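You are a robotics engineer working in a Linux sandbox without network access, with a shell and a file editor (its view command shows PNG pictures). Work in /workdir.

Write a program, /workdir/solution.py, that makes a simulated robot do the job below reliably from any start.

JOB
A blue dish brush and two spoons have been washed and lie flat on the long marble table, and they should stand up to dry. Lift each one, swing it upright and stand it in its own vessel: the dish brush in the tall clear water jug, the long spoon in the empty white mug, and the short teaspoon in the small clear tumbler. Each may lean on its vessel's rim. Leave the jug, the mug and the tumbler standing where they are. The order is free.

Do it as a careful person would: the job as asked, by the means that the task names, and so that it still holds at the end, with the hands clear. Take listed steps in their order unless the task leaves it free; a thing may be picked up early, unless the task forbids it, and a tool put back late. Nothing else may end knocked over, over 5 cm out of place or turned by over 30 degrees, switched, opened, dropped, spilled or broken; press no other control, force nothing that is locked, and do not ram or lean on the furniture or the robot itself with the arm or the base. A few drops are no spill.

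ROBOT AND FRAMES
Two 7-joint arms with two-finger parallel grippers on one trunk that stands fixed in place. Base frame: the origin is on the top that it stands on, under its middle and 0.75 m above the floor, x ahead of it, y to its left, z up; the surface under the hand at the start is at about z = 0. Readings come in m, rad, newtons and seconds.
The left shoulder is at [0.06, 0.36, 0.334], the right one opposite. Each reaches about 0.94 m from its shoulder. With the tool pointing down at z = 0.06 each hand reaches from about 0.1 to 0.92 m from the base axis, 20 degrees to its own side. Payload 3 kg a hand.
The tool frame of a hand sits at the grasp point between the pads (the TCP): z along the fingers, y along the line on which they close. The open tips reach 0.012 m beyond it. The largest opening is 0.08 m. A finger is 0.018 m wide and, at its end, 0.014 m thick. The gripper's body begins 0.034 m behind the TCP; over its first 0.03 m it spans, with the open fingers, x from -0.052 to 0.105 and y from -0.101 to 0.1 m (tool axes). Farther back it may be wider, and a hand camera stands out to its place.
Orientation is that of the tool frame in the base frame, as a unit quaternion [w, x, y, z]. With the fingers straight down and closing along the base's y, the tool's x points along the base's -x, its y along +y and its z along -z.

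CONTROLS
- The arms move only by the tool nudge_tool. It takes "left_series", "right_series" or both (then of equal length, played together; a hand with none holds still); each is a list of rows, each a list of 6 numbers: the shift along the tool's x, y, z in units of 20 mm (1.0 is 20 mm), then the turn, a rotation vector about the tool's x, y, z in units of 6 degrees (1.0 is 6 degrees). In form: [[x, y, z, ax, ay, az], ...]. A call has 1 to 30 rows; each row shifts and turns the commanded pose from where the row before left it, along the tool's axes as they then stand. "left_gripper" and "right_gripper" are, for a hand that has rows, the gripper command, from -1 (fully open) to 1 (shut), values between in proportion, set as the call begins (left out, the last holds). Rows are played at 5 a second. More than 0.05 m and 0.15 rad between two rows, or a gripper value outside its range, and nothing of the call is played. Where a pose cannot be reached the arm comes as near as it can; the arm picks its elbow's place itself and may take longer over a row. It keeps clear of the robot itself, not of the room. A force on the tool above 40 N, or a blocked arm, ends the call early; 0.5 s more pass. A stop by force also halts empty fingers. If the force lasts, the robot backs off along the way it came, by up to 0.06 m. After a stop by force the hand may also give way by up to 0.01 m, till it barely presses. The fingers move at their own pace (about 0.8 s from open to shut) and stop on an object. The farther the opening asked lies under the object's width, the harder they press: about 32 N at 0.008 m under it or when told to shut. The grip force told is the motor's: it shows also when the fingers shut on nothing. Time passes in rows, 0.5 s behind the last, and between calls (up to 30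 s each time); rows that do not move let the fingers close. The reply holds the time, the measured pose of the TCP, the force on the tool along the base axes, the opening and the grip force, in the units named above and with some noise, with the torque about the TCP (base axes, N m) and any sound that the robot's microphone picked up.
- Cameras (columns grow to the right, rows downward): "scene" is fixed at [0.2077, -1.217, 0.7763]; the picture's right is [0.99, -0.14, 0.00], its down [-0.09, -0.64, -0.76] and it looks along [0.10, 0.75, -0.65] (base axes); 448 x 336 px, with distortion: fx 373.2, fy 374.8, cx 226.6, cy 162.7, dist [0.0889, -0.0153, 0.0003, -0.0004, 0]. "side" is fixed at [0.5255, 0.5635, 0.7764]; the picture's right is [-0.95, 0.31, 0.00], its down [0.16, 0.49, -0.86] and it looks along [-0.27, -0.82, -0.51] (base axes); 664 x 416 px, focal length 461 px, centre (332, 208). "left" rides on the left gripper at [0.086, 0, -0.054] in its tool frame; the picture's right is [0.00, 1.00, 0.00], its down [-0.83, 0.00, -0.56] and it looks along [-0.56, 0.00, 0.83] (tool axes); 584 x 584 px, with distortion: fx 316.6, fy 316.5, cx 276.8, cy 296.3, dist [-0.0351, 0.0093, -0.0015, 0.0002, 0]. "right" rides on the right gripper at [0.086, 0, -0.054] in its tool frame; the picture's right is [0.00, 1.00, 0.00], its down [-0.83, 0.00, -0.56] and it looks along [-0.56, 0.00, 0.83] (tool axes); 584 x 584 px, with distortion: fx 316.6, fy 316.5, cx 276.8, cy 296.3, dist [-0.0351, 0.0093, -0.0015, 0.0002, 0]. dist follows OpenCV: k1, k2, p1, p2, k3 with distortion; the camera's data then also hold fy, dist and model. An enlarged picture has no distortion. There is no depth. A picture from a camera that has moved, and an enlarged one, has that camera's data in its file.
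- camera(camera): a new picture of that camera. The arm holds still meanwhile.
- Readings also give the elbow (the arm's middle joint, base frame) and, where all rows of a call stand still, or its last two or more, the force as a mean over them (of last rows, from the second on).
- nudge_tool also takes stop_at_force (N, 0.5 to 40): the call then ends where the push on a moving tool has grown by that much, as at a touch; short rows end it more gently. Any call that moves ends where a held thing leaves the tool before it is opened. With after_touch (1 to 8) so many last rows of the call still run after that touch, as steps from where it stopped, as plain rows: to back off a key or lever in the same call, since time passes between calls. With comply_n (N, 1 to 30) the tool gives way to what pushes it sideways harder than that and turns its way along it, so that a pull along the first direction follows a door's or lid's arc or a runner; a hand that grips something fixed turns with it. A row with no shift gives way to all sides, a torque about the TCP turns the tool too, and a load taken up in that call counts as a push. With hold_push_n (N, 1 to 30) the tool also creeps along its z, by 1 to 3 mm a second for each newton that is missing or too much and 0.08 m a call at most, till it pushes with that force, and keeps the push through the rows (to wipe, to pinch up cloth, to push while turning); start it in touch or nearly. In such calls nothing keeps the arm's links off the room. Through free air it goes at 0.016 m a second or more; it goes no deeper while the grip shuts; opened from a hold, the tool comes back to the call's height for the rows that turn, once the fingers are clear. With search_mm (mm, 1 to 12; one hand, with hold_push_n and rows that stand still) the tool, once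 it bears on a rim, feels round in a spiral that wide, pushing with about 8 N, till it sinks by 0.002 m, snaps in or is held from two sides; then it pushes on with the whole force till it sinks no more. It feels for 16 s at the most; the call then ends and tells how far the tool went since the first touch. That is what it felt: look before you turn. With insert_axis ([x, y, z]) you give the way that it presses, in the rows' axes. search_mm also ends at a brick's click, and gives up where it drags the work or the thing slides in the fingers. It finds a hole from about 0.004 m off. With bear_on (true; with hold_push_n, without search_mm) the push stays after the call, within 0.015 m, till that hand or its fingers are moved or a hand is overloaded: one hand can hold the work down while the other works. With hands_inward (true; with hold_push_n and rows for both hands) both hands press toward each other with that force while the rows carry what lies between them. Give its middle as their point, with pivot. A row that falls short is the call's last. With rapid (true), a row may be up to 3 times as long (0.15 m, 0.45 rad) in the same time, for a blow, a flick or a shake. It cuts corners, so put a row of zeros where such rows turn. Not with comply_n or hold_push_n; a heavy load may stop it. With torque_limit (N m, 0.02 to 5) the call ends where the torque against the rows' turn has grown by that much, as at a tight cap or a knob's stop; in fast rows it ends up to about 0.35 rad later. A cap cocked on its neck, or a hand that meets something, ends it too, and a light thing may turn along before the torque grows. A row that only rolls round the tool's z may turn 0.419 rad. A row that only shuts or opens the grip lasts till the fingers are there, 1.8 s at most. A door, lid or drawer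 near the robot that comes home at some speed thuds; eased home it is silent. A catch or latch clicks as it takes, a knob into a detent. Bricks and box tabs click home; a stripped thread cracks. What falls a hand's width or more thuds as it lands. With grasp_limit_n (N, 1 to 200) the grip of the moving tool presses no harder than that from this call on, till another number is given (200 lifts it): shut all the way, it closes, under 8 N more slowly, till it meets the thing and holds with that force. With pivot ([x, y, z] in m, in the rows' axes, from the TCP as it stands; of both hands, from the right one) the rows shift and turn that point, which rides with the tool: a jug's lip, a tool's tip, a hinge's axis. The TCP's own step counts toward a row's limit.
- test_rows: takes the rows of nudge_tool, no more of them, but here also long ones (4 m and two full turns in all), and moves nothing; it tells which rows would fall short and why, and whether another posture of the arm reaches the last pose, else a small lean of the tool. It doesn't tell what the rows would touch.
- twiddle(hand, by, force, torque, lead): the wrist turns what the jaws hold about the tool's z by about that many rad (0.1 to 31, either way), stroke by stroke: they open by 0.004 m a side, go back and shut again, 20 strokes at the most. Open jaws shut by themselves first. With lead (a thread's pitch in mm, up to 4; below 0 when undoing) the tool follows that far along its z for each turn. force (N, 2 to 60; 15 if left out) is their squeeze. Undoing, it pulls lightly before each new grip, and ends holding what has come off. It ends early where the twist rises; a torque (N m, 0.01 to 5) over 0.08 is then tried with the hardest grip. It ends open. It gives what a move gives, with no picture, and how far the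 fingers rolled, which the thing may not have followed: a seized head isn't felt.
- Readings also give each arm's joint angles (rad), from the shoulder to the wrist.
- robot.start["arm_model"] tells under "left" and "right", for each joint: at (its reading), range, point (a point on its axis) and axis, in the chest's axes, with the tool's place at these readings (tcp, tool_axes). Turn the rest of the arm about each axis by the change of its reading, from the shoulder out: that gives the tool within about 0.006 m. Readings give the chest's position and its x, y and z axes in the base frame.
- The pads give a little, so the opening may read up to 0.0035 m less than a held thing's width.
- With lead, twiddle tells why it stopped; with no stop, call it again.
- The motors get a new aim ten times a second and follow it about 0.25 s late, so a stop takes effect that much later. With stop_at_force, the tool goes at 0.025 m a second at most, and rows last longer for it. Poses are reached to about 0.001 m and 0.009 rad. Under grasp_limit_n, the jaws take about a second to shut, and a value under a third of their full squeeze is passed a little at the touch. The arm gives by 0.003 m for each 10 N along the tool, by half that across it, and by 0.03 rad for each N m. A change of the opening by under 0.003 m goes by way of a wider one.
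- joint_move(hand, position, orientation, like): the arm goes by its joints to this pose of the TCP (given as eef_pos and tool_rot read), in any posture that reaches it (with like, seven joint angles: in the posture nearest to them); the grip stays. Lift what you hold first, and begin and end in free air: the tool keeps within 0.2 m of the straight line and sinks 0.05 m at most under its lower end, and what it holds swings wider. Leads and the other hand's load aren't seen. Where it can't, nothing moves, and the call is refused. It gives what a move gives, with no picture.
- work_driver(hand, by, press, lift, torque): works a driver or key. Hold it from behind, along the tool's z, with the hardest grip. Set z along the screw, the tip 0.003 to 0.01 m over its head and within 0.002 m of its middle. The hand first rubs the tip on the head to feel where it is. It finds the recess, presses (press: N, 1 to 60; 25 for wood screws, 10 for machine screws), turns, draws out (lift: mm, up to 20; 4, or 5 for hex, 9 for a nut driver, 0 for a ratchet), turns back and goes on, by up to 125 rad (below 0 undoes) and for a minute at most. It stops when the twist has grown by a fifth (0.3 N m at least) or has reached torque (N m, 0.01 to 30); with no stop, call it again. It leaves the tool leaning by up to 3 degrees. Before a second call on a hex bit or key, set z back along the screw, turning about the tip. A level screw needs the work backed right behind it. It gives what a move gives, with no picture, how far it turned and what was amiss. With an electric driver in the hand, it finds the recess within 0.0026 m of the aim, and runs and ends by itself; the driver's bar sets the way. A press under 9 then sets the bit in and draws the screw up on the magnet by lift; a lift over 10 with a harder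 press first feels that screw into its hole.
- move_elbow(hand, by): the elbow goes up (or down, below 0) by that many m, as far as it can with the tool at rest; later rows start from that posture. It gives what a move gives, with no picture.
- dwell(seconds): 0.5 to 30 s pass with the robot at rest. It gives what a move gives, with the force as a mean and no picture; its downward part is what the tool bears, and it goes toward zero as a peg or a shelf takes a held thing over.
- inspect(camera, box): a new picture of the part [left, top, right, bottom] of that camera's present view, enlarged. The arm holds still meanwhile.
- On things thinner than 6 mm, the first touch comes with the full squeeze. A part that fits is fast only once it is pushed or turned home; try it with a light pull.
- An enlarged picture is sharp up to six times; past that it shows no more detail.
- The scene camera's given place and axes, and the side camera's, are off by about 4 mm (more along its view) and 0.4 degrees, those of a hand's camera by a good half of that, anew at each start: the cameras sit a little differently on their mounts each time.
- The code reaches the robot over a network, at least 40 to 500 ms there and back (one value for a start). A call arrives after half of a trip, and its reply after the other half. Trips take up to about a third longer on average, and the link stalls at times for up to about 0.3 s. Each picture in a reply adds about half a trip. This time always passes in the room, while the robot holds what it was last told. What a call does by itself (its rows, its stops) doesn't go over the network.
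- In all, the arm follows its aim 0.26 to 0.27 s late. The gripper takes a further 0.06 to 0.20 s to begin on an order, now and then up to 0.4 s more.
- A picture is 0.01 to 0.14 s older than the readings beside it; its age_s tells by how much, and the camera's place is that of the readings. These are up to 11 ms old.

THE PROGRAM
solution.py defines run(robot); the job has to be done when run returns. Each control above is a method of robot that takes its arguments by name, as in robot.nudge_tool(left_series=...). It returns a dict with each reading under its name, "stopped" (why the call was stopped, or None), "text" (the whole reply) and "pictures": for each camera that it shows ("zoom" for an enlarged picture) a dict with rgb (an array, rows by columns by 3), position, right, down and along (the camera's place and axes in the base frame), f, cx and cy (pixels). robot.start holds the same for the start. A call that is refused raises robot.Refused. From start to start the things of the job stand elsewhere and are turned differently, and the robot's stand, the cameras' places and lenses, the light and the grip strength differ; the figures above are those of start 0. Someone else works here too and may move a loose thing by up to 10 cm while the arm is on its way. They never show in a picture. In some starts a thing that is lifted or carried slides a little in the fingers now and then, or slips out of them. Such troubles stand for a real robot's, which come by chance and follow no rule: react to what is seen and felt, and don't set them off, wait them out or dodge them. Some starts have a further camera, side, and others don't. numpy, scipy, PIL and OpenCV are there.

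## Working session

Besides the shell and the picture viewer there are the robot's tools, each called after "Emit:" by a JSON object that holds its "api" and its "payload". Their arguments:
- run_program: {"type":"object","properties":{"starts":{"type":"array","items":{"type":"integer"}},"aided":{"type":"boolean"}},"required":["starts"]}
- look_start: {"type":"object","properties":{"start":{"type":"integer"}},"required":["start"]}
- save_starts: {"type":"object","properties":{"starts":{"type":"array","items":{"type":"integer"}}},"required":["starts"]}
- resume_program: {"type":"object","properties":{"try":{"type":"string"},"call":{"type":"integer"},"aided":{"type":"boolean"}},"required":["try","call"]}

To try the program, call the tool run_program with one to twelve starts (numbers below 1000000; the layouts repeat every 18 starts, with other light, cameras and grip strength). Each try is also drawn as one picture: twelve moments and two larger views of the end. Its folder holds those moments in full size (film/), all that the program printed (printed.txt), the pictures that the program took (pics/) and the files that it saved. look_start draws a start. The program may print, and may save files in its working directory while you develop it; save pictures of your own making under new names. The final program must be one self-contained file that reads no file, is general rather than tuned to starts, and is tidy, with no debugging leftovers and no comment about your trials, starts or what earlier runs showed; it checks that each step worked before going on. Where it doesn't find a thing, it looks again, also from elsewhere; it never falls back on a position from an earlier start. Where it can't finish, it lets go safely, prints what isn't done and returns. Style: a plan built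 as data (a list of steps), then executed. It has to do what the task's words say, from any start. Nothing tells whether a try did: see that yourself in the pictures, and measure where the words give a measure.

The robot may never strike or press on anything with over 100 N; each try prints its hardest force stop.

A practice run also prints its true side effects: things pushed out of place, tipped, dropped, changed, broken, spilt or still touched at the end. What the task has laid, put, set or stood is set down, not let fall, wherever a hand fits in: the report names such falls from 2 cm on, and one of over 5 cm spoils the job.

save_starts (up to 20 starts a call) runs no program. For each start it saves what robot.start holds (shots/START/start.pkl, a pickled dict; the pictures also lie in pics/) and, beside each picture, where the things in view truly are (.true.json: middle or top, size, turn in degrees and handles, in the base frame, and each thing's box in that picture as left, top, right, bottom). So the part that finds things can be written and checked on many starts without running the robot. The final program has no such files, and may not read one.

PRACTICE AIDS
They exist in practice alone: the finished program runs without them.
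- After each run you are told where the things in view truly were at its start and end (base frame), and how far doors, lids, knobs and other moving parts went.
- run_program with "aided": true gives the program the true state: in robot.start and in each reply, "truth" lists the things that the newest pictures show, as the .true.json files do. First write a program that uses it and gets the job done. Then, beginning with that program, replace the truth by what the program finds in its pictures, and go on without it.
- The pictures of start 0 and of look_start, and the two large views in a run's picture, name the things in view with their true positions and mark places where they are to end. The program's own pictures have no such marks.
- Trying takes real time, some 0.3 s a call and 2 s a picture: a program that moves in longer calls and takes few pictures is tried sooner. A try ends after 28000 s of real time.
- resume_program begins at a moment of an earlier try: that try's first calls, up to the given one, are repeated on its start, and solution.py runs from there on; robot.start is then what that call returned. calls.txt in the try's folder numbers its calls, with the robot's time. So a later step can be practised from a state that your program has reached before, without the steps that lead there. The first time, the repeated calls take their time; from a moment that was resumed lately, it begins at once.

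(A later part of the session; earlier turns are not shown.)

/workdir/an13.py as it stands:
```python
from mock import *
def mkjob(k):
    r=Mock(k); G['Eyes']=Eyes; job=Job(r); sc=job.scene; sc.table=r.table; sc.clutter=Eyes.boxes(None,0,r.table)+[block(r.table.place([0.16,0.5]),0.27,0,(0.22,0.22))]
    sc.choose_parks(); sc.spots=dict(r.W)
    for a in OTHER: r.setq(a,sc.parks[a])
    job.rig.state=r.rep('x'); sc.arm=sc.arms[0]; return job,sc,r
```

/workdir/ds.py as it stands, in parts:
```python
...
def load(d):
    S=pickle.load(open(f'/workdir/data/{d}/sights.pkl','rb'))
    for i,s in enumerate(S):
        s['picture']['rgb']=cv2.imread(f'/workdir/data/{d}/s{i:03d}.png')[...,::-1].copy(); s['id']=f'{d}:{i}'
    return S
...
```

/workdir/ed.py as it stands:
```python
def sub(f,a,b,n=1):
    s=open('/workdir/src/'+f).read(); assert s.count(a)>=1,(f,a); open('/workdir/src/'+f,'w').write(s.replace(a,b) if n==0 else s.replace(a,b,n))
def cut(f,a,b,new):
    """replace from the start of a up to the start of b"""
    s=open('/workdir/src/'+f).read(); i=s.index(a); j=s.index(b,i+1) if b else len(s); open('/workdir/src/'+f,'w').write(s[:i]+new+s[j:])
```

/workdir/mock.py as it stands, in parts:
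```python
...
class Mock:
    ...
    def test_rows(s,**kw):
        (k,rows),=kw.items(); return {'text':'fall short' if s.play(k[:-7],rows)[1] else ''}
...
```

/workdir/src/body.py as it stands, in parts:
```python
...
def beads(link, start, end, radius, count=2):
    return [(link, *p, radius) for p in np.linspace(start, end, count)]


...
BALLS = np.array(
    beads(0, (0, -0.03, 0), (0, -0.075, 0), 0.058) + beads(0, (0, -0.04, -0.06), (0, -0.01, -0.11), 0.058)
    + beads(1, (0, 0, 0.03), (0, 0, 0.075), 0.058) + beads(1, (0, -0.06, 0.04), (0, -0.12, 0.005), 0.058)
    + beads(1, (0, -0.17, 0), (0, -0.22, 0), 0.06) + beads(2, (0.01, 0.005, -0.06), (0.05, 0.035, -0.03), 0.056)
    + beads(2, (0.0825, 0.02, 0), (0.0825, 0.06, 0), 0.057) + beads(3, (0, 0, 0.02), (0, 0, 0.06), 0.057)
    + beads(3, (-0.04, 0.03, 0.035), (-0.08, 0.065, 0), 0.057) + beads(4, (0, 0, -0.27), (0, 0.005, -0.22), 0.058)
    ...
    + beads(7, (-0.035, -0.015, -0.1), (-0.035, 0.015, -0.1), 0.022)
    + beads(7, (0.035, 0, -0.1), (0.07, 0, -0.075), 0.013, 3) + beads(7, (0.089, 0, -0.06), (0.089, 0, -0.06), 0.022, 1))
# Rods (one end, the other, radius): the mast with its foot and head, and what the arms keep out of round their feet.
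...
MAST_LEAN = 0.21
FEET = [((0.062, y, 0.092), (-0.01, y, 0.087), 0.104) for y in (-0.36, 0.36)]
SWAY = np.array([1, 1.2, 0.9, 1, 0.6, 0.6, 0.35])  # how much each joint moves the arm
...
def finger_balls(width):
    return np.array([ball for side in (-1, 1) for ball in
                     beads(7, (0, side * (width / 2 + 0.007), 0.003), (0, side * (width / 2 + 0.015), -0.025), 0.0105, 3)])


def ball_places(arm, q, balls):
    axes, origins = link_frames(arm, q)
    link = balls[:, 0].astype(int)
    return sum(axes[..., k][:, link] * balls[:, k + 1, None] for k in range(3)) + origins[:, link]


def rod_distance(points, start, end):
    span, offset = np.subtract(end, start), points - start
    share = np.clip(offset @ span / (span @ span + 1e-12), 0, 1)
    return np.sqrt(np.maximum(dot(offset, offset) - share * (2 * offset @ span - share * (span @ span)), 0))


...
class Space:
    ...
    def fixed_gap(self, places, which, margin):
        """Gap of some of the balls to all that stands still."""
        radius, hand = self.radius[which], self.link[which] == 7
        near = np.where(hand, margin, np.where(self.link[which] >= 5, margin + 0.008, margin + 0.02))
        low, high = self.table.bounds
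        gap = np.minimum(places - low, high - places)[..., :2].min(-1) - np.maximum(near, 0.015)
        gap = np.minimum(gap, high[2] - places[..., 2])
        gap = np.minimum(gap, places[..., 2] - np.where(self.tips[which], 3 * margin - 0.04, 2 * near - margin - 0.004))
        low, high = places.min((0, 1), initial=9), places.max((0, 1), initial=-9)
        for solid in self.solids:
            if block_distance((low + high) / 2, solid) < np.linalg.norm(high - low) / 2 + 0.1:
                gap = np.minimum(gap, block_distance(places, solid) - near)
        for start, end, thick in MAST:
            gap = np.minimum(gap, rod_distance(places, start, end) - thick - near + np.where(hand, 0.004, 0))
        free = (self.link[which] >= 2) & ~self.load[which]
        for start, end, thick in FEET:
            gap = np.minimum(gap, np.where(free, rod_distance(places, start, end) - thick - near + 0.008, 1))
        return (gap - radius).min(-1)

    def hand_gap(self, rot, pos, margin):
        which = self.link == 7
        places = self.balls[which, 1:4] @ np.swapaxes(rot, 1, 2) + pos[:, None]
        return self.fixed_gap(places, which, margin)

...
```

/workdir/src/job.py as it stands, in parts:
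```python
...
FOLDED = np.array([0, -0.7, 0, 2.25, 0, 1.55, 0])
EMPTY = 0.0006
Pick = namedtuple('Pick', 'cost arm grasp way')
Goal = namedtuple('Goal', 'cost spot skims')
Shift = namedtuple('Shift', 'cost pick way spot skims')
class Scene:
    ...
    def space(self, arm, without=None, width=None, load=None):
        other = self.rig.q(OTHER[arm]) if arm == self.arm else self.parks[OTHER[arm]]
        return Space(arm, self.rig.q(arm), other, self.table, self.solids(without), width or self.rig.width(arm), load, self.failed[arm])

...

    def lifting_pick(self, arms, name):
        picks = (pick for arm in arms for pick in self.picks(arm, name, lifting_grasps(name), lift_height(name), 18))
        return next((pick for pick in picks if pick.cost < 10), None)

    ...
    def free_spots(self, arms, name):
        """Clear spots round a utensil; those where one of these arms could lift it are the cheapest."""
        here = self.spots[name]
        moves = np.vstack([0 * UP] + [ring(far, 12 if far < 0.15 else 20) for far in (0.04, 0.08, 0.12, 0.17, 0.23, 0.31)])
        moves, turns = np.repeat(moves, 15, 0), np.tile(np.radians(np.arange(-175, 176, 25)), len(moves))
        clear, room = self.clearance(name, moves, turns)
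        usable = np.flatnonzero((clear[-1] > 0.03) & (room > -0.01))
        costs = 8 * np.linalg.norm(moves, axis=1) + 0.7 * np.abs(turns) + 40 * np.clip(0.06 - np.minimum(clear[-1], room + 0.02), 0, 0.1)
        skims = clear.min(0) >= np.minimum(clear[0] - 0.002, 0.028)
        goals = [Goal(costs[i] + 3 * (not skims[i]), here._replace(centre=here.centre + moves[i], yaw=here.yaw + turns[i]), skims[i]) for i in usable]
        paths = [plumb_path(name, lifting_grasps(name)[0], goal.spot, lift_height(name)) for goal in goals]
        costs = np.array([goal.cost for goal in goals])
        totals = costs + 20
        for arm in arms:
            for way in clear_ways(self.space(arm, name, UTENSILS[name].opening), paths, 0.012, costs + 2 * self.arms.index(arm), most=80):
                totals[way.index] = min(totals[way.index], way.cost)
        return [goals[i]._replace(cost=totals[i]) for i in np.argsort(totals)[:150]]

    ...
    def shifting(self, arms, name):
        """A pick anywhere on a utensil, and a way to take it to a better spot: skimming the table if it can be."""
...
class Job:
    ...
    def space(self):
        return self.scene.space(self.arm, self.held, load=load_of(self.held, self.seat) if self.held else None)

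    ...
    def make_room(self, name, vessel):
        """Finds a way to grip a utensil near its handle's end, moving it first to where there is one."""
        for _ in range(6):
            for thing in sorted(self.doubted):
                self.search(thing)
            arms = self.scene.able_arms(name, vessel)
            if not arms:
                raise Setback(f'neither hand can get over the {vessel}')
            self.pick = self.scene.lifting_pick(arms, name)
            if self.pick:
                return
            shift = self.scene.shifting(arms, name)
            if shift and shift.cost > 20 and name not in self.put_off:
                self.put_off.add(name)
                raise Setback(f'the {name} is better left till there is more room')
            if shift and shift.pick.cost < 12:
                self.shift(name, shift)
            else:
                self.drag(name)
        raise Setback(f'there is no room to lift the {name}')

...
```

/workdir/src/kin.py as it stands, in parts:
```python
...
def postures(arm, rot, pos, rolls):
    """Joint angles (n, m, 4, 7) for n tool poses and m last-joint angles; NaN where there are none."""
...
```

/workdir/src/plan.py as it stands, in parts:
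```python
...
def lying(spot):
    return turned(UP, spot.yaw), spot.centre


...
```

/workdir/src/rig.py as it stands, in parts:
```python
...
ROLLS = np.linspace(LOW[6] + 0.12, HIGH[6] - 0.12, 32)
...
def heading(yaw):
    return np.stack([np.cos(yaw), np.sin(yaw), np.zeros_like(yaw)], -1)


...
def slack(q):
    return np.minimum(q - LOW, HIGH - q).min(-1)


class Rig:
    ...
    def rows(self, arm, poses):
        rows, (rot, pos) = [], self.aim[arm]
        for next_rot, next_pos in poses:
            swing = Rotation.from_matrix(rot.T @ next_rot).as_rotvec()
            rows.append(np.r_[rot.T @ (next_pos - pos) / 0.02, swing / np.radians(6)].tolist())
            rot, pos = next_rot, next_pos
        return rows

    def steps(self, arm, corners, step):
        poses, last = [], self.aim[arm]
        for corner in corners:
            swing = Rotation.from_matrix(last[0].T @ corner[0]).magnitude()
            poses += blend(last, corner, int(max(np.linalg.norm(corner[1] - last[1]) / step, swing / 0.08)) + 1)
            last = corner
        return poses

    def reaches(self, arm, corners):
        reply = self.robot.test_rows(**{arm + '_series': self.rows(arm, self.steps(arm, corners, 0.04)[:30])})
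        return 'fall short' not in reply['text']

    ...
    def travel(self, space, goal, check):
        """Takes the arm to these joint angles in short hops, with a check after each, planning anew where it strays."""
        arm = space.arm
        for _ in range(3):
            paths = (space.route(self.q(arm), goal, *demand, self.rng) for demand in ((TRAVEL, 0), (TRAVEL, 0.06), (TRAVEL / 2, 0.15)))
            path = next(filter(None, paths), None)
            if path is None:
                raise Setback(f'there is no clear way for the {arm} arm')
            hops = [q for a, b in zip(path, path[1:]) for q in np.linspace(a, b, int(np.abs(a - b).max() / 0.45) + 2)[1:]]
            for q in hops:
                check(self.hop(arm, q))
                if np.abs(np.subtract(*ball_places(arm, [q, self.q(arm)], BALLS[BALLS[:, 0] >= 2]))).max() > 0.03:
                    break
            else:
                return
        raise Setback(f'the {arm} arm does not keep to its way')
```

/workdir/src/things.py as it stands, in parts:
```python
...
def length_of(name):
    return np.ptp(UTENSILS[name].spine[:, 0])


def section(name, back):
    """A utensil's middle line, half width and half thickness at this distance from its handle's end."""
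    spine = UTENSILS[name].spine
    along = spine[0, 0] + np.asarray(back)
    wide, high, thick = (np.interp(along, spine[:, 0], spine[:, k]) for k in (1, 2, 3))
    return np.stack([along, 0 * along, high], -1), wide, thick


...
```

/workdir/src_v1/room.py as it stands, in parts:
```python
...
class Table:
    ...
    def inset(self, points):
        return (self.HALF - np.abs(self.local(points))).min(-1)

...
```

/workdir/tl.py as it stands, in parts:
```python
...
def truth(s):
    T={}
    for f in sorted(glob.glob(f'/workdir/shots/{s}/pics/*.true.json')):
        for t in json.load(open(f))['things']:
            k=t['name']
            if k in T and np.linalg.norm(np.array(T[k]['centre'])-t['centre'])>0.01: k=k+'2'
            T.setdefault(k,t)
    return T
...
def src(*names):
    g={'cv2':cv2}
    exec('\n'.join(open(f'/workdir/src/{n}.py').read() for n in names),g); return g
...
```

View /tmp/a.png

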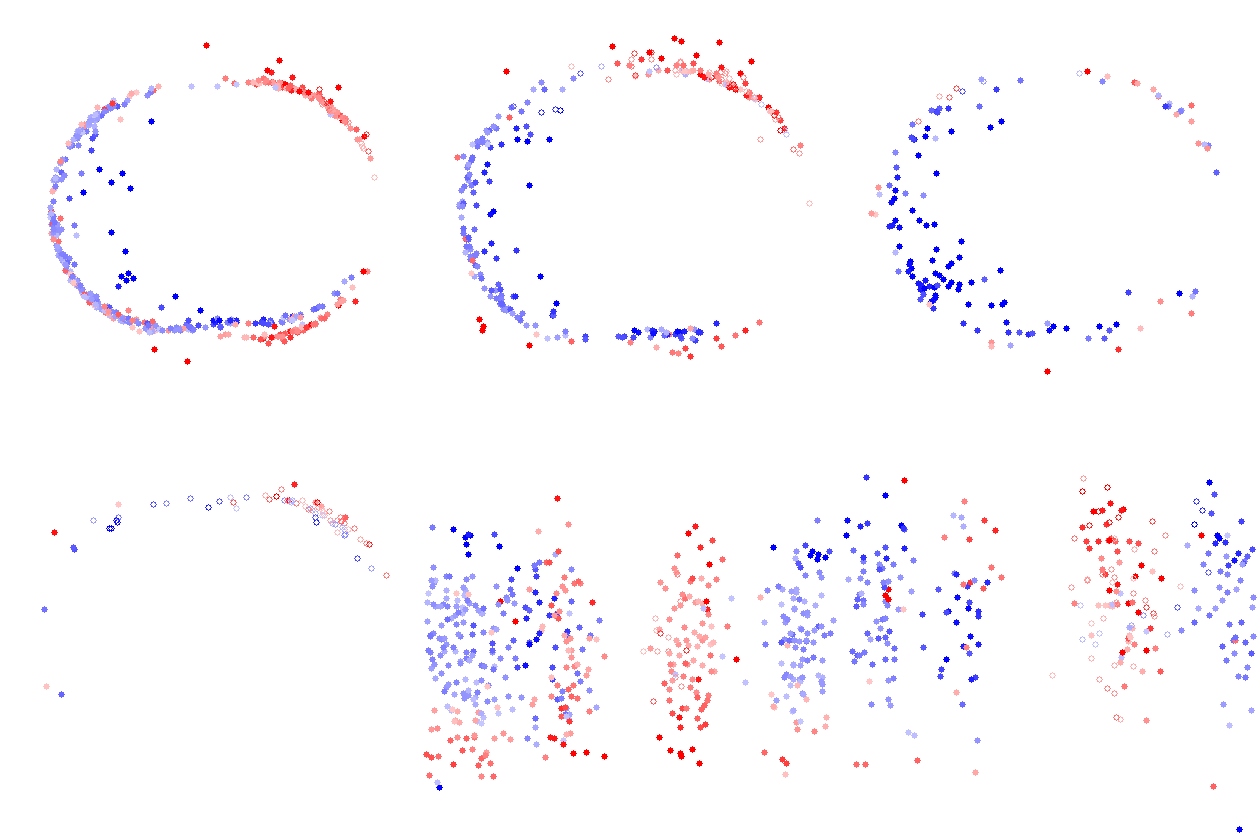

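```bash
cd /workdir; cat > an24.py <<'E'
from tl import *
from scipy.optimize import least_squares
import sys
R,P,W,side=pickle.load(open('bound3.pkl','rb')); n=len(P); z=np.zeros(n)
mirror=int(sys.argv[1])
def model(x,nb,nh,full=False):
    body=x[:4*nb].reshape(nb,4); f=x[4*nb:4*nb+5]; h=x[4*nb+5:].reshape(nh,4)
    pts=[(np.c_[z,s*(W/2+f[0]),z+f[1]],0.012) for s in(-1,1)]+[(np.c_[z,s*(W/2+f[2]),z+f[3]],f[4]) for s in(-1,1)]+[(np.tile(c[:3]*[1,s,1],(n,1)),c[3]) for c in h for s in (-1,1)]
    M=np.c_[z+1,-side if mirror else z+1,z+1]
    C=np.array([(np.einsum('nij,nj->ni',R,c)+P)*M for c,r in pts]); rr=np.array([r for c,r in pts])
    d=np.linalg.norm(C[:,None]-body[None,:,None,:3],axis=-1)-rr[:,None,None]-body[None,:,3,None]
    if full: return d.reshape(-1,n).argmin(0)
    return d.min((0,1))
rng=np.random.default_rng(0); best=None
B=np.array([[0,0,.07,.104],[-.07,0,.06,.104],[0,0,.14,.09],[0,0,.03,.09]]); H=np.array([[0,.077,-.052,.022],[-.023,0,-.058,.03],[.085,0,-.067,.019],[0,.066,-.098,.032],[0,0,-.14,.055]])
for t in range(16):
    x0=np.r_[B.ravel(),0.007,0,0.01,-0.02,0.015,H.ravel()] if best is None or t%4==0 else best.x.copy(); x0=x0+rng.normal(0,0.006,len(x0))
    f=least_squares(model,x0,loss='cauchy',f_scale=0.002,args=(len(B),len(H)),max_nfev=50)
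    if best is None or f.cost<best.cost: best=f
x=best.x; nb=len(B); print(mirror,best.cost,x[:4*nb].reshape(nb,4),x[4*nb:4*nb+5],x[4*nb+5:].reshape(-1,4),sep='\n'); r=model(x,nb,len(H)); print(np.percentile(r,[0,5,25,50,75,95,100])*1000)
k=model(x,nb,len(H),True); print([(int(i//nb),int(i%nb),int((k==i).sum()),round(1000*float(np.std(r[k==i])),1)) for i in np.unique(k)])
print('new/old',np.median(r[:-332]),np.median(r[-332:]),'side',np.median(r[side>0]),np.median(r[side<0]), [ (w,np.median(r[np.abs(W-w)<.01]).round(4)) for w in (0,.034,.08)])
E
export OMP_NUM_THREADS=1; python3 an24.py 0 > /tmp/0.txt & python3 an24.py 1; wait; cat /tmp/0.txt
```

```text
1
0.00257027107143628
[[ 0.005  0.006  0.087  0.101]
 [-0.069  0.001  0.081  0.103]
 [ 0.006  0.007  0.124  0.101]
 [ 0.006  0.006  0.057  0.101]]
[ 0.007 -0.001  0.004 -0.035 -0.023]
[[-0.     0.079 -0.053  0.021]
 [-0.028 -0.008 -0.057  0.022]
 [ 0.093  0.005 -0.064  0.012]
 [ 0.     0.08  -0.091  0.018]
 [ 0.013 -0.    -0.154  0.056]]
[-44.047  -5.43   -1.506   0.107   1.928   8.792  28.441]
[(0, 0, 30, 2.8), (0, 1, 171, 4.7), (0, 2, 26, 3.7), (0, 3, 49, 6.3), (1, 0, 39, 1.1), (1, 1, 218, 6.2), (1, 2, 30, 5.2), (1, 3, 54, 4.9), (4, 0, 25, 4.5), (4, 1, 75, 6.5), (4, 2, 36, 4.2), (4, 3, 4, 3.8), (5, 0, 38, 5.1), (5, 1, 105, 3.8), (5, 2, 57, 3.9), (5, 3, 9, 1.3), (6, 0, 7, 4.7), (6, 1, 7, 3.6), (6, 2, 10, 1.8), (6, 3, 3, 1.0), (7, 0, 9, 1.4), (7, 1, 12, 6.1), (7, 2, 10, 2.1), (7, 3, 6, 1.2), (8, 0, 15, 5.7), (8, 1, 65, 5.9), (8, 2, 36, 5.3), (8, 3, 2, 0.6), (9, 0, 10, 4.8), (9, 1, 72, 5.5), (9, 2, 45, 6.2), (10, 2, 7, 1.7), (11, 0, 1, 0.0), (11, 1, 8, 5.9), (11, 2, 5, 3.9), (11, 3, 5, 3.5), (12, 1, 6, 3.3), (12, 2, 6, 5.6), (13, 1, 4, 2.9), (13, 2, 10, 1.7)]
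new/old 5.727847163035371e-05 0.0002701835095713298 side 0.0010410617353706214 -0.0002261481677553953 [(0, np.float64(0.0002)), (0.034, np.float64(0.0001)), (0.08, np.float64(-0.0001))]
0
0.002726458506957574
[[ 0.005  0.006  0.078  0.102]
 [-0.07   0.001  0.081  0.102]
 [ 0.005  0.007  0.125  0.1  ]
 [ 0.016 -0.011  0.053  0.082]]
[ 0.007  0.     0.008 -0.019  0.012]
[[-0.001  0.08  -0.052  0.021]
 [-0.027 -0.008 -0.059  0.024]
 [ 0.09  -0.005 -0.064  0.012]
 [ 0.002  0.079 -0.089  0.021]
 [ 0.014  0.    -0.152  0.057]]
[-43.622  -5.274  -1.557   0.112   2.102  10.419  29.611]
[(0, 0, 61, 7.6), (0, 1, 170, 4.8), (0, 2, 24, 6.6), (0, 3, 17, 6.6), (1, 0, 74, 4.3), (1, 1, 219, 6.1), (1, 2, 30, 5.1), (1, 3, 20, 6.0), (4, 0, 29, 2.1), (4, 1, 74, 6.7), (4, 2, 34, 7.5), (5, 0, 42, 3.8), (5, 1, 99, 3.8), (5, 2, 56, 3.9), (5, 3, 3, 1.0), (6, 0, 12, 3.9), (6, 1, 9, 3.0), (6, 2, 10, 1.7), (7, 0, 14, 1.8), (7, 1, 12, 5.7), (7, 2, 10, 1.9), (8, 0, 11, 2.5), (8, 1, 73, 5.6), (8, 2, 53, 4.4), (9, 0, 15, 3.6), (9, 1, 67, 5.8), (9, 2, 30, 5.3), (10, 2, 8, 1.7), (11, 0, 8, 4.3), (11, 1, 12, 5.7), (11, 2, 5, 3.5), (12, 1, 4, 2.8), (12, 2, 11, 1.6), (13, 1, 6, 3.3), (13, 2, 5, 4.1)]
new/old 0.0003245117280890747 -0.00040433477678954166 side 0.0010105755184071086 -9.802808622273729e-05 [(0, np.float64(0.0001)), (0.034, np.float64(0.0001)), (0.08, np.float64(0.0001))]
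```

```bash
cd /workdir; cat > an25.py <<'E'
from tl import *
for f in sorted(glob.glob('runs/*/log.jsonl')):
    L=[json.loads(l) for l in open(f)]; L=[e for e in L if 'reply' in e]
    for i,e in enumerate(L):
        r=e['reply']
        if 'left the tool' in (r.get('stopped') or ''):
            arm='left' if 'left hand' in r['stopped'] else 'right'; p=np.array(r[arm+'_eef_pos']); before={t['name']:t for x in L[max(0,i-6):i] for t in x['reply'].get('truth',[])}
            n=min((n for n in before if n in('spoon','teaspoon','dish brush')),key=lambda n:np.linalg.norm(before[n]['centre']-p)); after=[t for x in L[i+1:i+8] for t in x['reply'].get('truth',[]) if t['name']==n]
            if after: print(f[5:16],e['n'],n,'tcp',p,'landed',np.array(after[-1]['centre']),'tilt',after[-1]['tilt'],'dist %.3f'%np.linalg.norm((after[-1]['centre']-p)[:2]))
E
python3 an25.py
```

```text
017_start19 83 spoon tcp [ 0.141 -0.149  0.125] landed [ 0.095 -0.144  0.009] tilt 4 dist 0.046
017_start19 124 spoon tcp [ 0.153 -0.15   0.155] landed [ 0.126 -0.139  0.009] tilt 4 dist 0.029
017_start19 280 dish brush tcp [ 0.238 -0.611  0.119] landed [ 0.147 -0.658  0.02 ] tilt 0 dist 0.103
017_start21 78 spoon tcp [0.133 0.152 0.027] landed [0.132 0.184 0.009] tilt 17 dist 0.032
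017_start21 166 teaspoon tcp [ 0.246 -0.007  0.267] landed [0.324 0.11  0.008] tilt 176 dist 0.141
017_start27 75 dish brush tcp [-0.225  0.669  0.087] landed [-0.137  0.705  0.02 ] tilt 0 dist 0.095
023_start18 222 spoon tcp [ 0.6   -0.449  0.287] landed [ 0.632 -0.283  0.009] tilt 0 dist 0.169
023_start18 248 spoon tcp [ 0.632 -0.283  0.03 ] landed [ 0.634 -0.29   0.007] tilt 14 dist 0.008
023_start18 298 spoon tcp [ 0.637 -0.292  0.028] landed [ 0.635 -0.293  0.007] tilt 14 dist 0.003
023_start21 135 spoon tcp [ 0.522 -0.064  0.275] landed [ 0.594 -0.018  0.01 ] tilt 177 dist 0.086
023_start21 187 dish brush tcp [ 0.313 -0.181  0.11 ] landed [ 0.403 -0.187  0.02 ] tilt 0 dist 0.090
023_start21 261 teaspoon tcp [ 0.267 -0.015  0.126] landed [ 0.255 -0.017  0.068] tilt 54 dist 0.012
023_start21 378 spoon tcp [ 0.594 -0.021  0.024] landed [ 0.603 -0.028  0.01 ] tilt 177 dist 0.012
023_start22 112 spoon tcp [0.408 0.116 0.314] landed [0.492 0.092 0.01 ] tilt 177 dist 0.087
023_start22 158 dish brush tcp [ 0.315 -0.286  0.159] landed [ 0.302 -0.245  0.02 ] tilt 0 dist 0.043
024_start19 53 spoon tcp [ 0.155 -0.153  0.121] landed [ 0.124 -0.149  0.009] tilt 4 dist 0.031
024_start24 40 teaspoon tcp [-0.072 -0.502  0.125] landed [ 0.16  -0.368 -0.742] tilt 176 dist 0.268
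024_start27 124 dish brush tcp [-0.223  0.668  0.125] landed [-0.142  0.697  0.02 ] tilt 0 dist 0.086
```

```bash
cd /workdir; cp -r src src_v2; python3 - <<'E'
from ed import *
sub('body.py',"FEET = [((0.062, y, 0.092), (-0.01, y, 0.087), 0.104) for y in (-0.36, 0.36)]",
 "FEET = [rod for y in (-0.36, 0.36) for rod in (((0.065, y, 0.055), (0.065, y, 0.125), 0.107), ((0.06, y, 0.085), (-0.01, y, 0.081), 0.103))]")
sub('body.py',"rod_distance(places, start, end) - thick - near + 0.008, 1))","rod_distance(places, start, end) - thick - near + 0.004, 1))")
sub('body.py',"beads(7, (0.089, 0, -0.06), (0.089, 0, -0.06), 0.022, 1))","beads(7, (0.089, 0, -0.061), (0.089, 0, -0.061), 0.02, 1))")
sub('rig.py',"""        reply = self.robot.test_rows(**{arm + '_series': self.rows(arm, self.steps(arm, corners, 0.04)[:30])})""",
"""        \"\"\"Whether the tool can go through these poses and back again.\"\"\"
        poses = self.steps(arm, [*corners, *corners[-2::-1], self.aim[arm]], 0.04)
        reply = self.robot.test_rows(**{arm + '_series': self.rows(arm, poses[:30])})""")
sub('rig.py',"        for _ in range(3):\n            paths","        for _ in range(6):\n            paths")
sub('job.py',"EMPTY = 0.0006\n","EMPTY = 0.0006\nBRINK = 0.13  # nothing is lifted nearer to the table's edge than this\n")
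sub('job.py',"""    def lifting_pick(self, arms, name):
""","""    def inset(self, name, spot):
        return self.table.inset(spot.centre + np.outer([-0.35, 0.35], length_of(name) * heading(spot.yaw))).min()

    def lifting_pick(self, arms, name):
""")
sub('job.py',"""        return [goals[i]._replace(cost=totals[i]) for i in np.argsort(totals)[:150]]""","""        totals += [np.interp(self.inset(name, goal.spot), [0, BRINK, BRINK + 0.01, BRINK + 0.06], [20, 8, 1, 0]) for goal in goals]
        return [goals[i]._replace(cost=totals[i]) for i in np.argsort(totals)[:150]]""")
sub('job.py',"""            if self.pick:
                return
            shift = self.scene.shifting(arms, name)
""","""            if self.pick and self.scene.inset(name, self.scene.spots[name]) > BRINK:
                return
            shift = self.scene.shifting(arms, name)
            if self.pick and not (shift and shift.skims and self.scene.inset(name, shift.spot) > self.scene.inset(name, self.scene.spots[name]) + 0.02):
                return
""")
E
(python3 mock.py 1 2 6 9 0 5 8 13 14 > /tmp/m0.txt 2>&1 & python3 mock.py 3 4 7 10 11 12 15 16 17 > /tmp/m1.txt 2>&1; wait) & sleep 570; cat /tmp/m0.txt /tmp/m1.txt
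```

```text
1 done 2 {'j': 65, 'c': 26, 'n': 63} 97s left spoon (0.12, 0.076, -0.0, -1.0, 0.0) skim  | right brush (0.37, 0.099, -0.175, -1.0, 0.0) skim  ['NOT DONE teaspoon', 'SETBACK there is no room to get at the teaspoon'] 
3 done 3 {'j': 84, 'c': 36, 'n': 83} 79s right spoon (1.02, 0.057, 0.349, -1.0, 0.0) skim  | left brush (0.12, 0.099, -0.0, -1.0, 0.0) skim  | left teaspoon (0.52, 0.078, -0.0, -1.0, 0.0) skim  ['SETBACK the teaspoon is better left till there is more room'] 
4 done 3 {'j': 70, 'c': 33, 'n': 72} 38s right spoon (0.37, 0.076, -0.175, 1.0, 0.0) skim  | left brush (0.12, 0.099, 0.0, 1.0, 0.0) skim  [] 
7 done 3 {'j': 75, 'c': 33, 'n': 70} 43s left spoon 1.3693 [-0.021 -0.19 0.053] [ 0.106 -0.63 | right brush (0.62, 0.099, 0.349, -1.0, 0.0) skim  [] 
10 done 3 {'j': 130, 'c': 39, 'n': 92} 114s right brush (2.605, 0.015, 0.785, 1.0, 0.0) skim  | left teaspoon (0.45, 0.067, -0.175, 1.0, 0.0) HIGH  | right teaspoon (0.37, 0.056, -0.175, -1.0, 0.0) skim | left spoon (2.73, 0.011, -0.175, 1.0, -0.209) skim  ['SETBACK the spoon is better left till there is more room', 'SETBACK the teaspoon is better left till there is more room'] 
11 done 3 {'j': 105, 'c': 33, 'n': 72} 58s right spoon (0.2, 0.091, 0.0, 1.0, 0.0) HIGH  | left brush (0.62, 0.099, 0.349, 1.0, 0.0) skim  [] 
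12 done 3 {'j': 90, 'c': 39, 'n': 92} 79s right spoon (1.73, 0.011, 0.175, 1.0, 0.0) skim  | right brush (0.37, 0.099, 0.175, -1.0, 0.0) skim  | right teaspoon (3.77, 0.078, -0.873, -1.0, -0.419) H | left teaspoon (0.12, 0.056, 0.0, 1.0, 0.0) skim  ['SETBACK the teaspoon is better left till there is more room'] 
15 done 3 {'j': 104, 'c': 36, 'n': 82} 41s left teaspoon (0.12, 0.056, 0.0, 1.0, 0.0) skim  | left spoon (0.45, 0.091, 0.175, -1.0, 0.0) skim  | right brush (2.45, 0.119, -0.175, 1.0, 0.419) HIGH  ['SETBACK the dish brush is better left till there is more room'] 
16 done 3 {'j': 73, 'c': 33, 'n': 72} 27s left spoon (1.98, 0.011, 0.349, 1.0, 0.0) skim  | right brush (0.77, 0.139, 0.175, -1.0, 0.0) skim  [] 
17 done 3 {'j': 81, 'c': 33, 'n': 73} 34s right spoon (0.7, 0.091, -0.349, -1.0, 0.0) skim  | right brush (1.02, 0.139, -0.349, -1.0, 0.0) skim  [] 
```

```bash
cd /workdir; cat /tmp/m0.txt; cat > an26.py <<'E'
from tl import *
from scipy.optimize import least_squares
globals().update(src('kin','cam','body'))
D=[l for l in pickle.load(open('bound2.pkl','rb')) if not np.isnan(l['qb'][0])]
rows=[]
for l in D:
    balls=np.vstack([BALLS,finger_balls(l['w'])]); P=ball_places(l['arm'],l['qb'],balls)[0]
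    d=np.min([np.where(balls[:,0]>=2,rod_distance(P,a,b)-t-balls[:,4],9) for a,b,t in FEET],0); i=d.argmin()
    if i<len(BALLS) or d[i]>0.03: continue
    s=np.sign(P[i,1]); own=(s>0)==(l['arm']=='left')
    tips=np.array([l['p']+l['R']@[0,k*(l['w']/2+.007),-.001] for k in(-1,1)])-[.06,.36*s,0]; c=tips[np.linalg.norm(tips[:,:2],axis=1).argmin()]
    rows.append((*c,own,s,(l['qb'] if own else l['other'])[0],l['w'],l['R'][2,2]))
A=np.array(rows); A=A[A[:,0]>0.0]; A=A[A[:,2]>.05]
r=np.hypot(A[:,0],A[:,1]); ang=np.degrees(np.arctan2(A[:,1],A[:,0]))
for s in(-1,1):
  for own in(0,1):
    for a in (-90,-60,-30,0,30,60):
        m=(A[:,4]==s)&(A[:,3]==own)&(ang>a)&(ang<=a+30)
        if m.sum()>1: print('foot',s,'own',own,'ang',a,m.sum(),'r',np.percentile(r[m],[10,50,90]),'q1',np.percentile(A[m,5],[10,50,90]))
for k in (1,2,9,6): t=truth(k)['teaspoon']; a=np.radians(t['yaw']); print(k,t['centre'],t['yaw'],'ends',[np.array(t['centre'])+s*.07*np.array([np.cos(a),np.sin(a),0]) for s in(-1,1)])
E
python3 an26.py
```

```text
1 done 2 {'j': 65, 'c': 26, 'n': 63} 97s left spoon (0.12, 0.076, -0.0, -1.0, 0.0) skim  | right brush (0.37, 0.099, -0.175, -1.0, 0.0) skim  ['NOT DONE teaspoon', 'SETBACK there is no room to get at the teaspoon'] 
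foot -1 own 0 ang 0 4 r [0.12  0.12  0.122] q1 [-1.539 -1.539 -1.539]
foot -1 own 0 ang 30 6 r [0.119 0.12  0.122] q1 [-1.784 -1.542 -1.539]
foot -1 own 1 ang -90 23 r [0.106 0.109 0.111] q1 [-2.591 -2.102 -1.283]
foot -1 own 1 ang -60 5 r [0.112 0.112 0.112] q1 [-2.555 -2.074 -1.635]
foot -1 own 1 ang 30 22 r [0.12  0.121 0.123] q1 [-0.699 -0.073  0.475]
foot -1 own 1 ang 60 42 r [0.118 0.12  0.123] q1 [-0.254  0.178  0.516]
foot 1 own 1 ang -90 30 r [0.119 0.121 0.123] q1 [-0.105  0.407  0.822]
foot 1 own 1 ang -60 11 r [0.12  0.121 0.122] q1 [0.098 0.545 0.871]
1 [0.054, -0.277, 0.007] -176.0 ends [array([ 0.124, -0.272,  0.007]), array([-0.016, -0.282,  0.007])]
2 [-0.066, 0.366, 0.007] 129.0 ends [array([-0.022,  0.312,  0.007]), array([-0.11 ,  0.42 ,  0.007])]
9 [-0.044, 0.425, 0.007] 77.0 ends [array([-0.06 ,  0.357,  0.007]), array([-0.028,  0.493,  0.007])]
6 [-0.065, -0.462, 0.007] 81.0 ends [array([-0.076, -0.531,  0.007]), array([-0.054, -0.393,  0.007])]
```

```bash
cd /workdir; pkill -f mock.py; python3 - <<'E'
from ed import *
sub('body.py',"FEET = [rod for y in (-0.36, 0.36) for rod in (((0.065, y, 0.055), (0.065, y, 0.125), 0.107), ((0.06, y, 0.085), (-0.01, y, 0.081), 0.103))]",
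 "FEET = [rod for y in (-0.36, 0.36) for rod in (((0.065, 0.985 * y, 0.055), (0.065, 0.985 * y, 0.125), 0.103), ((0.06, y, 0.085), (-0.01, y, 0.081), 0.104))]")
sub('body.py',"rod_distance(places, start, end) - thick - near + 0.004, 1))","rod_distance(places, start, end) - thick - near + 0.003, 1))")
sub('body.py',"(0, side * (width / 2 + 0.007), 0.003), (0, side * (width / 2 + 0.015), -0.025)","(0, side * (width / 2 + 0.007), 0.001), (0, side * (width / 2 + 0.015), -0.025)")
E
python3 an21.py | tail -14; cat > an27.py <<'E'
from an13 import *
for k in (1,2):
    job,sc,r=mkjob(k); name='teaspoon'; spot=sc.spots[name]; rng=np.random.default_rng(0)
    for arm in sc.arms:
        sc.arm=arm; space=sc.space(arm,name,0.08)
        rot = Rotation.random(600000, rng).as_matrix(); rot = rot[rot[:, 2, 2] < -0.3]
        corners = np.array([(x, side * y, 0.012) for x in (-0.009, 0.009) for side in (-1, 1) for y in (0.04, 0.054)]) @ np.swapaxes(rot, 1, 2)
        lowest = corners[np.arange(len(rot)), corners[..., 2].argmin(1)]
        share=rng.choice([0.03,0.06, 0.84, 0.9, 0.94], len(rot))
        points, wide, thick = section(name, share * length_of(name))
        pos = spot.centre + points @ lying(spot)[0].T - lowest
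        gap=np.concatenate([space.hand_gap(rot[i:i+20000],pos[i:i+20000],0.003) for i in range(0,len(rot),20000)])
        print(k,arm,[(s,int((gap[share==s]>0).sum()),gap[share==s].max().round(4)) for s in np.unique(share)])
        m=np.argsort(-gap)[:1500]; m=m[gap[m]>-0.002]
        q=postures(arm,rot[m],pos[m],ROLLS).reshape(len(m),-1,7); i,j=np.nonzero(slack(q)>0.1); q=q[i,j]
        print('  ik',len(set(i)),'of',len(m))
        if len(q):
            g=np.concatenate([space.gap(q[a:a+500],0.003) for a in range(0,len(q),500)]); print('  clear',len(set(i[g>0])),'best',g.max())
            for b in np.argsort(-g)[:4]: print('   ',share[m[i[b]]],g[b].round(4),rot[m[i[b]]][2],rot[m[i[b]]][:,2],q[b],slack(q[b]).round(2))
E
OMP_NUM_THREADS=1 python3 an27.py | sed 's/np.float64//g'
```

```text
[ 7.     0.    -0.082 -0.052  0.022] 76 [-11.498  -5.953  -3.894  -1.977  21.168]
[ 7.     0.    -0.061 -0.052  0.022] 1 [-5.492 -5.492 -5.492 -5.492 -5.492]
[ 7.     0.     0.062 -0.052  0.022] 1 [-4.969 -4.969 -4.969 -4.969 -4.969]
[ 7.     0.     0.082 -0.052  0.022] 196 [-12.86   -7.005  -4.243  -1.882  34.056]
[ 7.     0.    -0.075 -0.08   0.028] 4 [-16.092 -11.609  -8.045  -5.546  -3.621]
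[ 7.     0.     0.075 -0.08   0.028] 14 [-9.382 -7.278 -5.532 -2.784 -1.457]
[ 7.     0.     0.068 -0.1    0.03 ] 12 [-13.16   -7.177  -3.673   2.73    7.186]
[ 7.    -0.035 -0.015 -0.07   0.022] 27 [-9.909 -8.746 -7.83  -3.782  0.553]
[ 7.    -0.035  0.015 -0.07   0.022] 26 [-9.525 -7.811 -3.759 -0.048 41.602]
[ 7.    -0.035 -0.015 -0.1    0.022] 10 [-16.99  -15.432 -14.331 -12.439  -9.016]
[ 7.    -0.035  0.015 -0.1    0.022] 6 [-15.741 -13.539  -8.876  -5.207  -3.707]
[ 7.     0.089  0.    -0.061  0.02 ] 143 [-23.227 -12.061  -8.398  -4.464  30.147]
[ 7.     0.    -0.007  0.001  0.011] 208 [-5.546 -2.77  -1.165  0.467  6.565]
[7.    0.    0.007 0.001 0.011] 298 [-9.545 -3.277 -1.335  0.465  9.089]
1 right [((0.03), 0, (-0.0005)), ((0.06), 0, (-0.0022)), ((0.84), 0, (-0.006)), ((0.9), 0, (-0.0064)), ((0.94), 0, (-0.0073))]
  ik 36 of 36
  clear 0 best -0.000865688840828582
    0.03 -0.0009 [ 0.871 -0.047 -0.49 ] [-0.224 -0.843 -0.49 ] [ 1.148  0.439 -0.153  2.795 -0.282  0.956  0.01 ] 0.24
    0.03 -0.0009 [ 0.871 -0.047 -0.49 ] [-0.224 -0.843 -0.49 ] [-0.492  1.136  1.012  2.681 -1.149  1.746  0.718] 0.36
    0.03 -0.0009 [ 0.871 -0.047 -0.49 ] [-0.224 -0.843 -0.49 ] [ 2.065  0.699 -0.752  2.788  0.392  0.987 -0.52 ] 0.25
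    0.03 -0.0009 [ 0.871 -0.047 -0.49 ] [-0.224 -0.843 -0.49 ] [ 1.532  0.489 -0.433  2.803 -0.057  0.926 -0.166] 0.23
1 left [((0.03), 0, (-0.0006)), ((0.06), 0, (-0.0021)), ((0.84), 0, (-0.0059)), ((0.9), 0, (-0.0068)), ((0.94), 0, (-0.0073))]
  ik 33 of 33
  clear 0 best -0.0010324576317364605
    0.03 -0.001 [ 0.884 -0.183 -0.429] [-0.233 -0.873 -0.429] [ 1.533  0.764 -0.211  1.991  2.501  0.859  0.187] 0.36
    0.03 -0.001 [ 0.884 -0.183 -0.429] [-0.233 -0.873 -0.429] [ 0.686  0.936  0.652  1.895  2.411  0.483 -0.343] 0.45
    0.03 -0.001 [ 0.884 -0.183 -0.429] [-0.233 -0.873 -0.429] [ 0.542  1.053  0.806  1.862  2.434  0.383 -0.52 ] 0.43
    0.03 -0.001 [ 0.884 -0.183 -0.429] [-0.233 -0.873 -0.429] [-2.455 -0.936 -2.489  1.895  2.411  0.483 -0.343] 0.37
2 left [((0.03), 0, (-0.0263)), ((0.06), 0, (-0.0277)), ((0.84), 3, (0.0016)), ((0.9), 54, (0.0045)), ((0.94), 174, (0.0086))]
  ik 399 of 399
  clear 25 best 0.0036337376635072922
    0.94 0.0036 [-0.561 -0.673 -0.481] [-0.033 -0.876 -0.481] [-0.711  1.044 -0.985  2.86   0.599  0.931 -3.35 ] 0.18
    0.94 0.0036 [-0.561 -0.673 -0.481] [-0.033 -0.876 -0.481] [ 2.31  -0.882  2.151  2.881  0.364  0.843 -3.173] 0.16
    0.94 0.0036 [-0.561 -0.673 -0.481] [-0.033 -0.876 -0.481] [-0.949  0.746 -0.99   2.891  0.125  0.804 -2.996] 0.14
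    0.94 0.0036 [-0.561 -0.673 -0.481] [-0.033 -0.876 -0.481] [ 2.43  -1.044  2.157  2.86   0.599  0.931 -3.35 ] 0.18
2 right [((0.03), 0, (-0.0267)), ((0.06), 0, (-0.0277)), ((0.84), 8, (0.0036)), ((0.9), 58, (0.0063)), ((0.94), 154, (0.009))]
  ik 0 of 422
```

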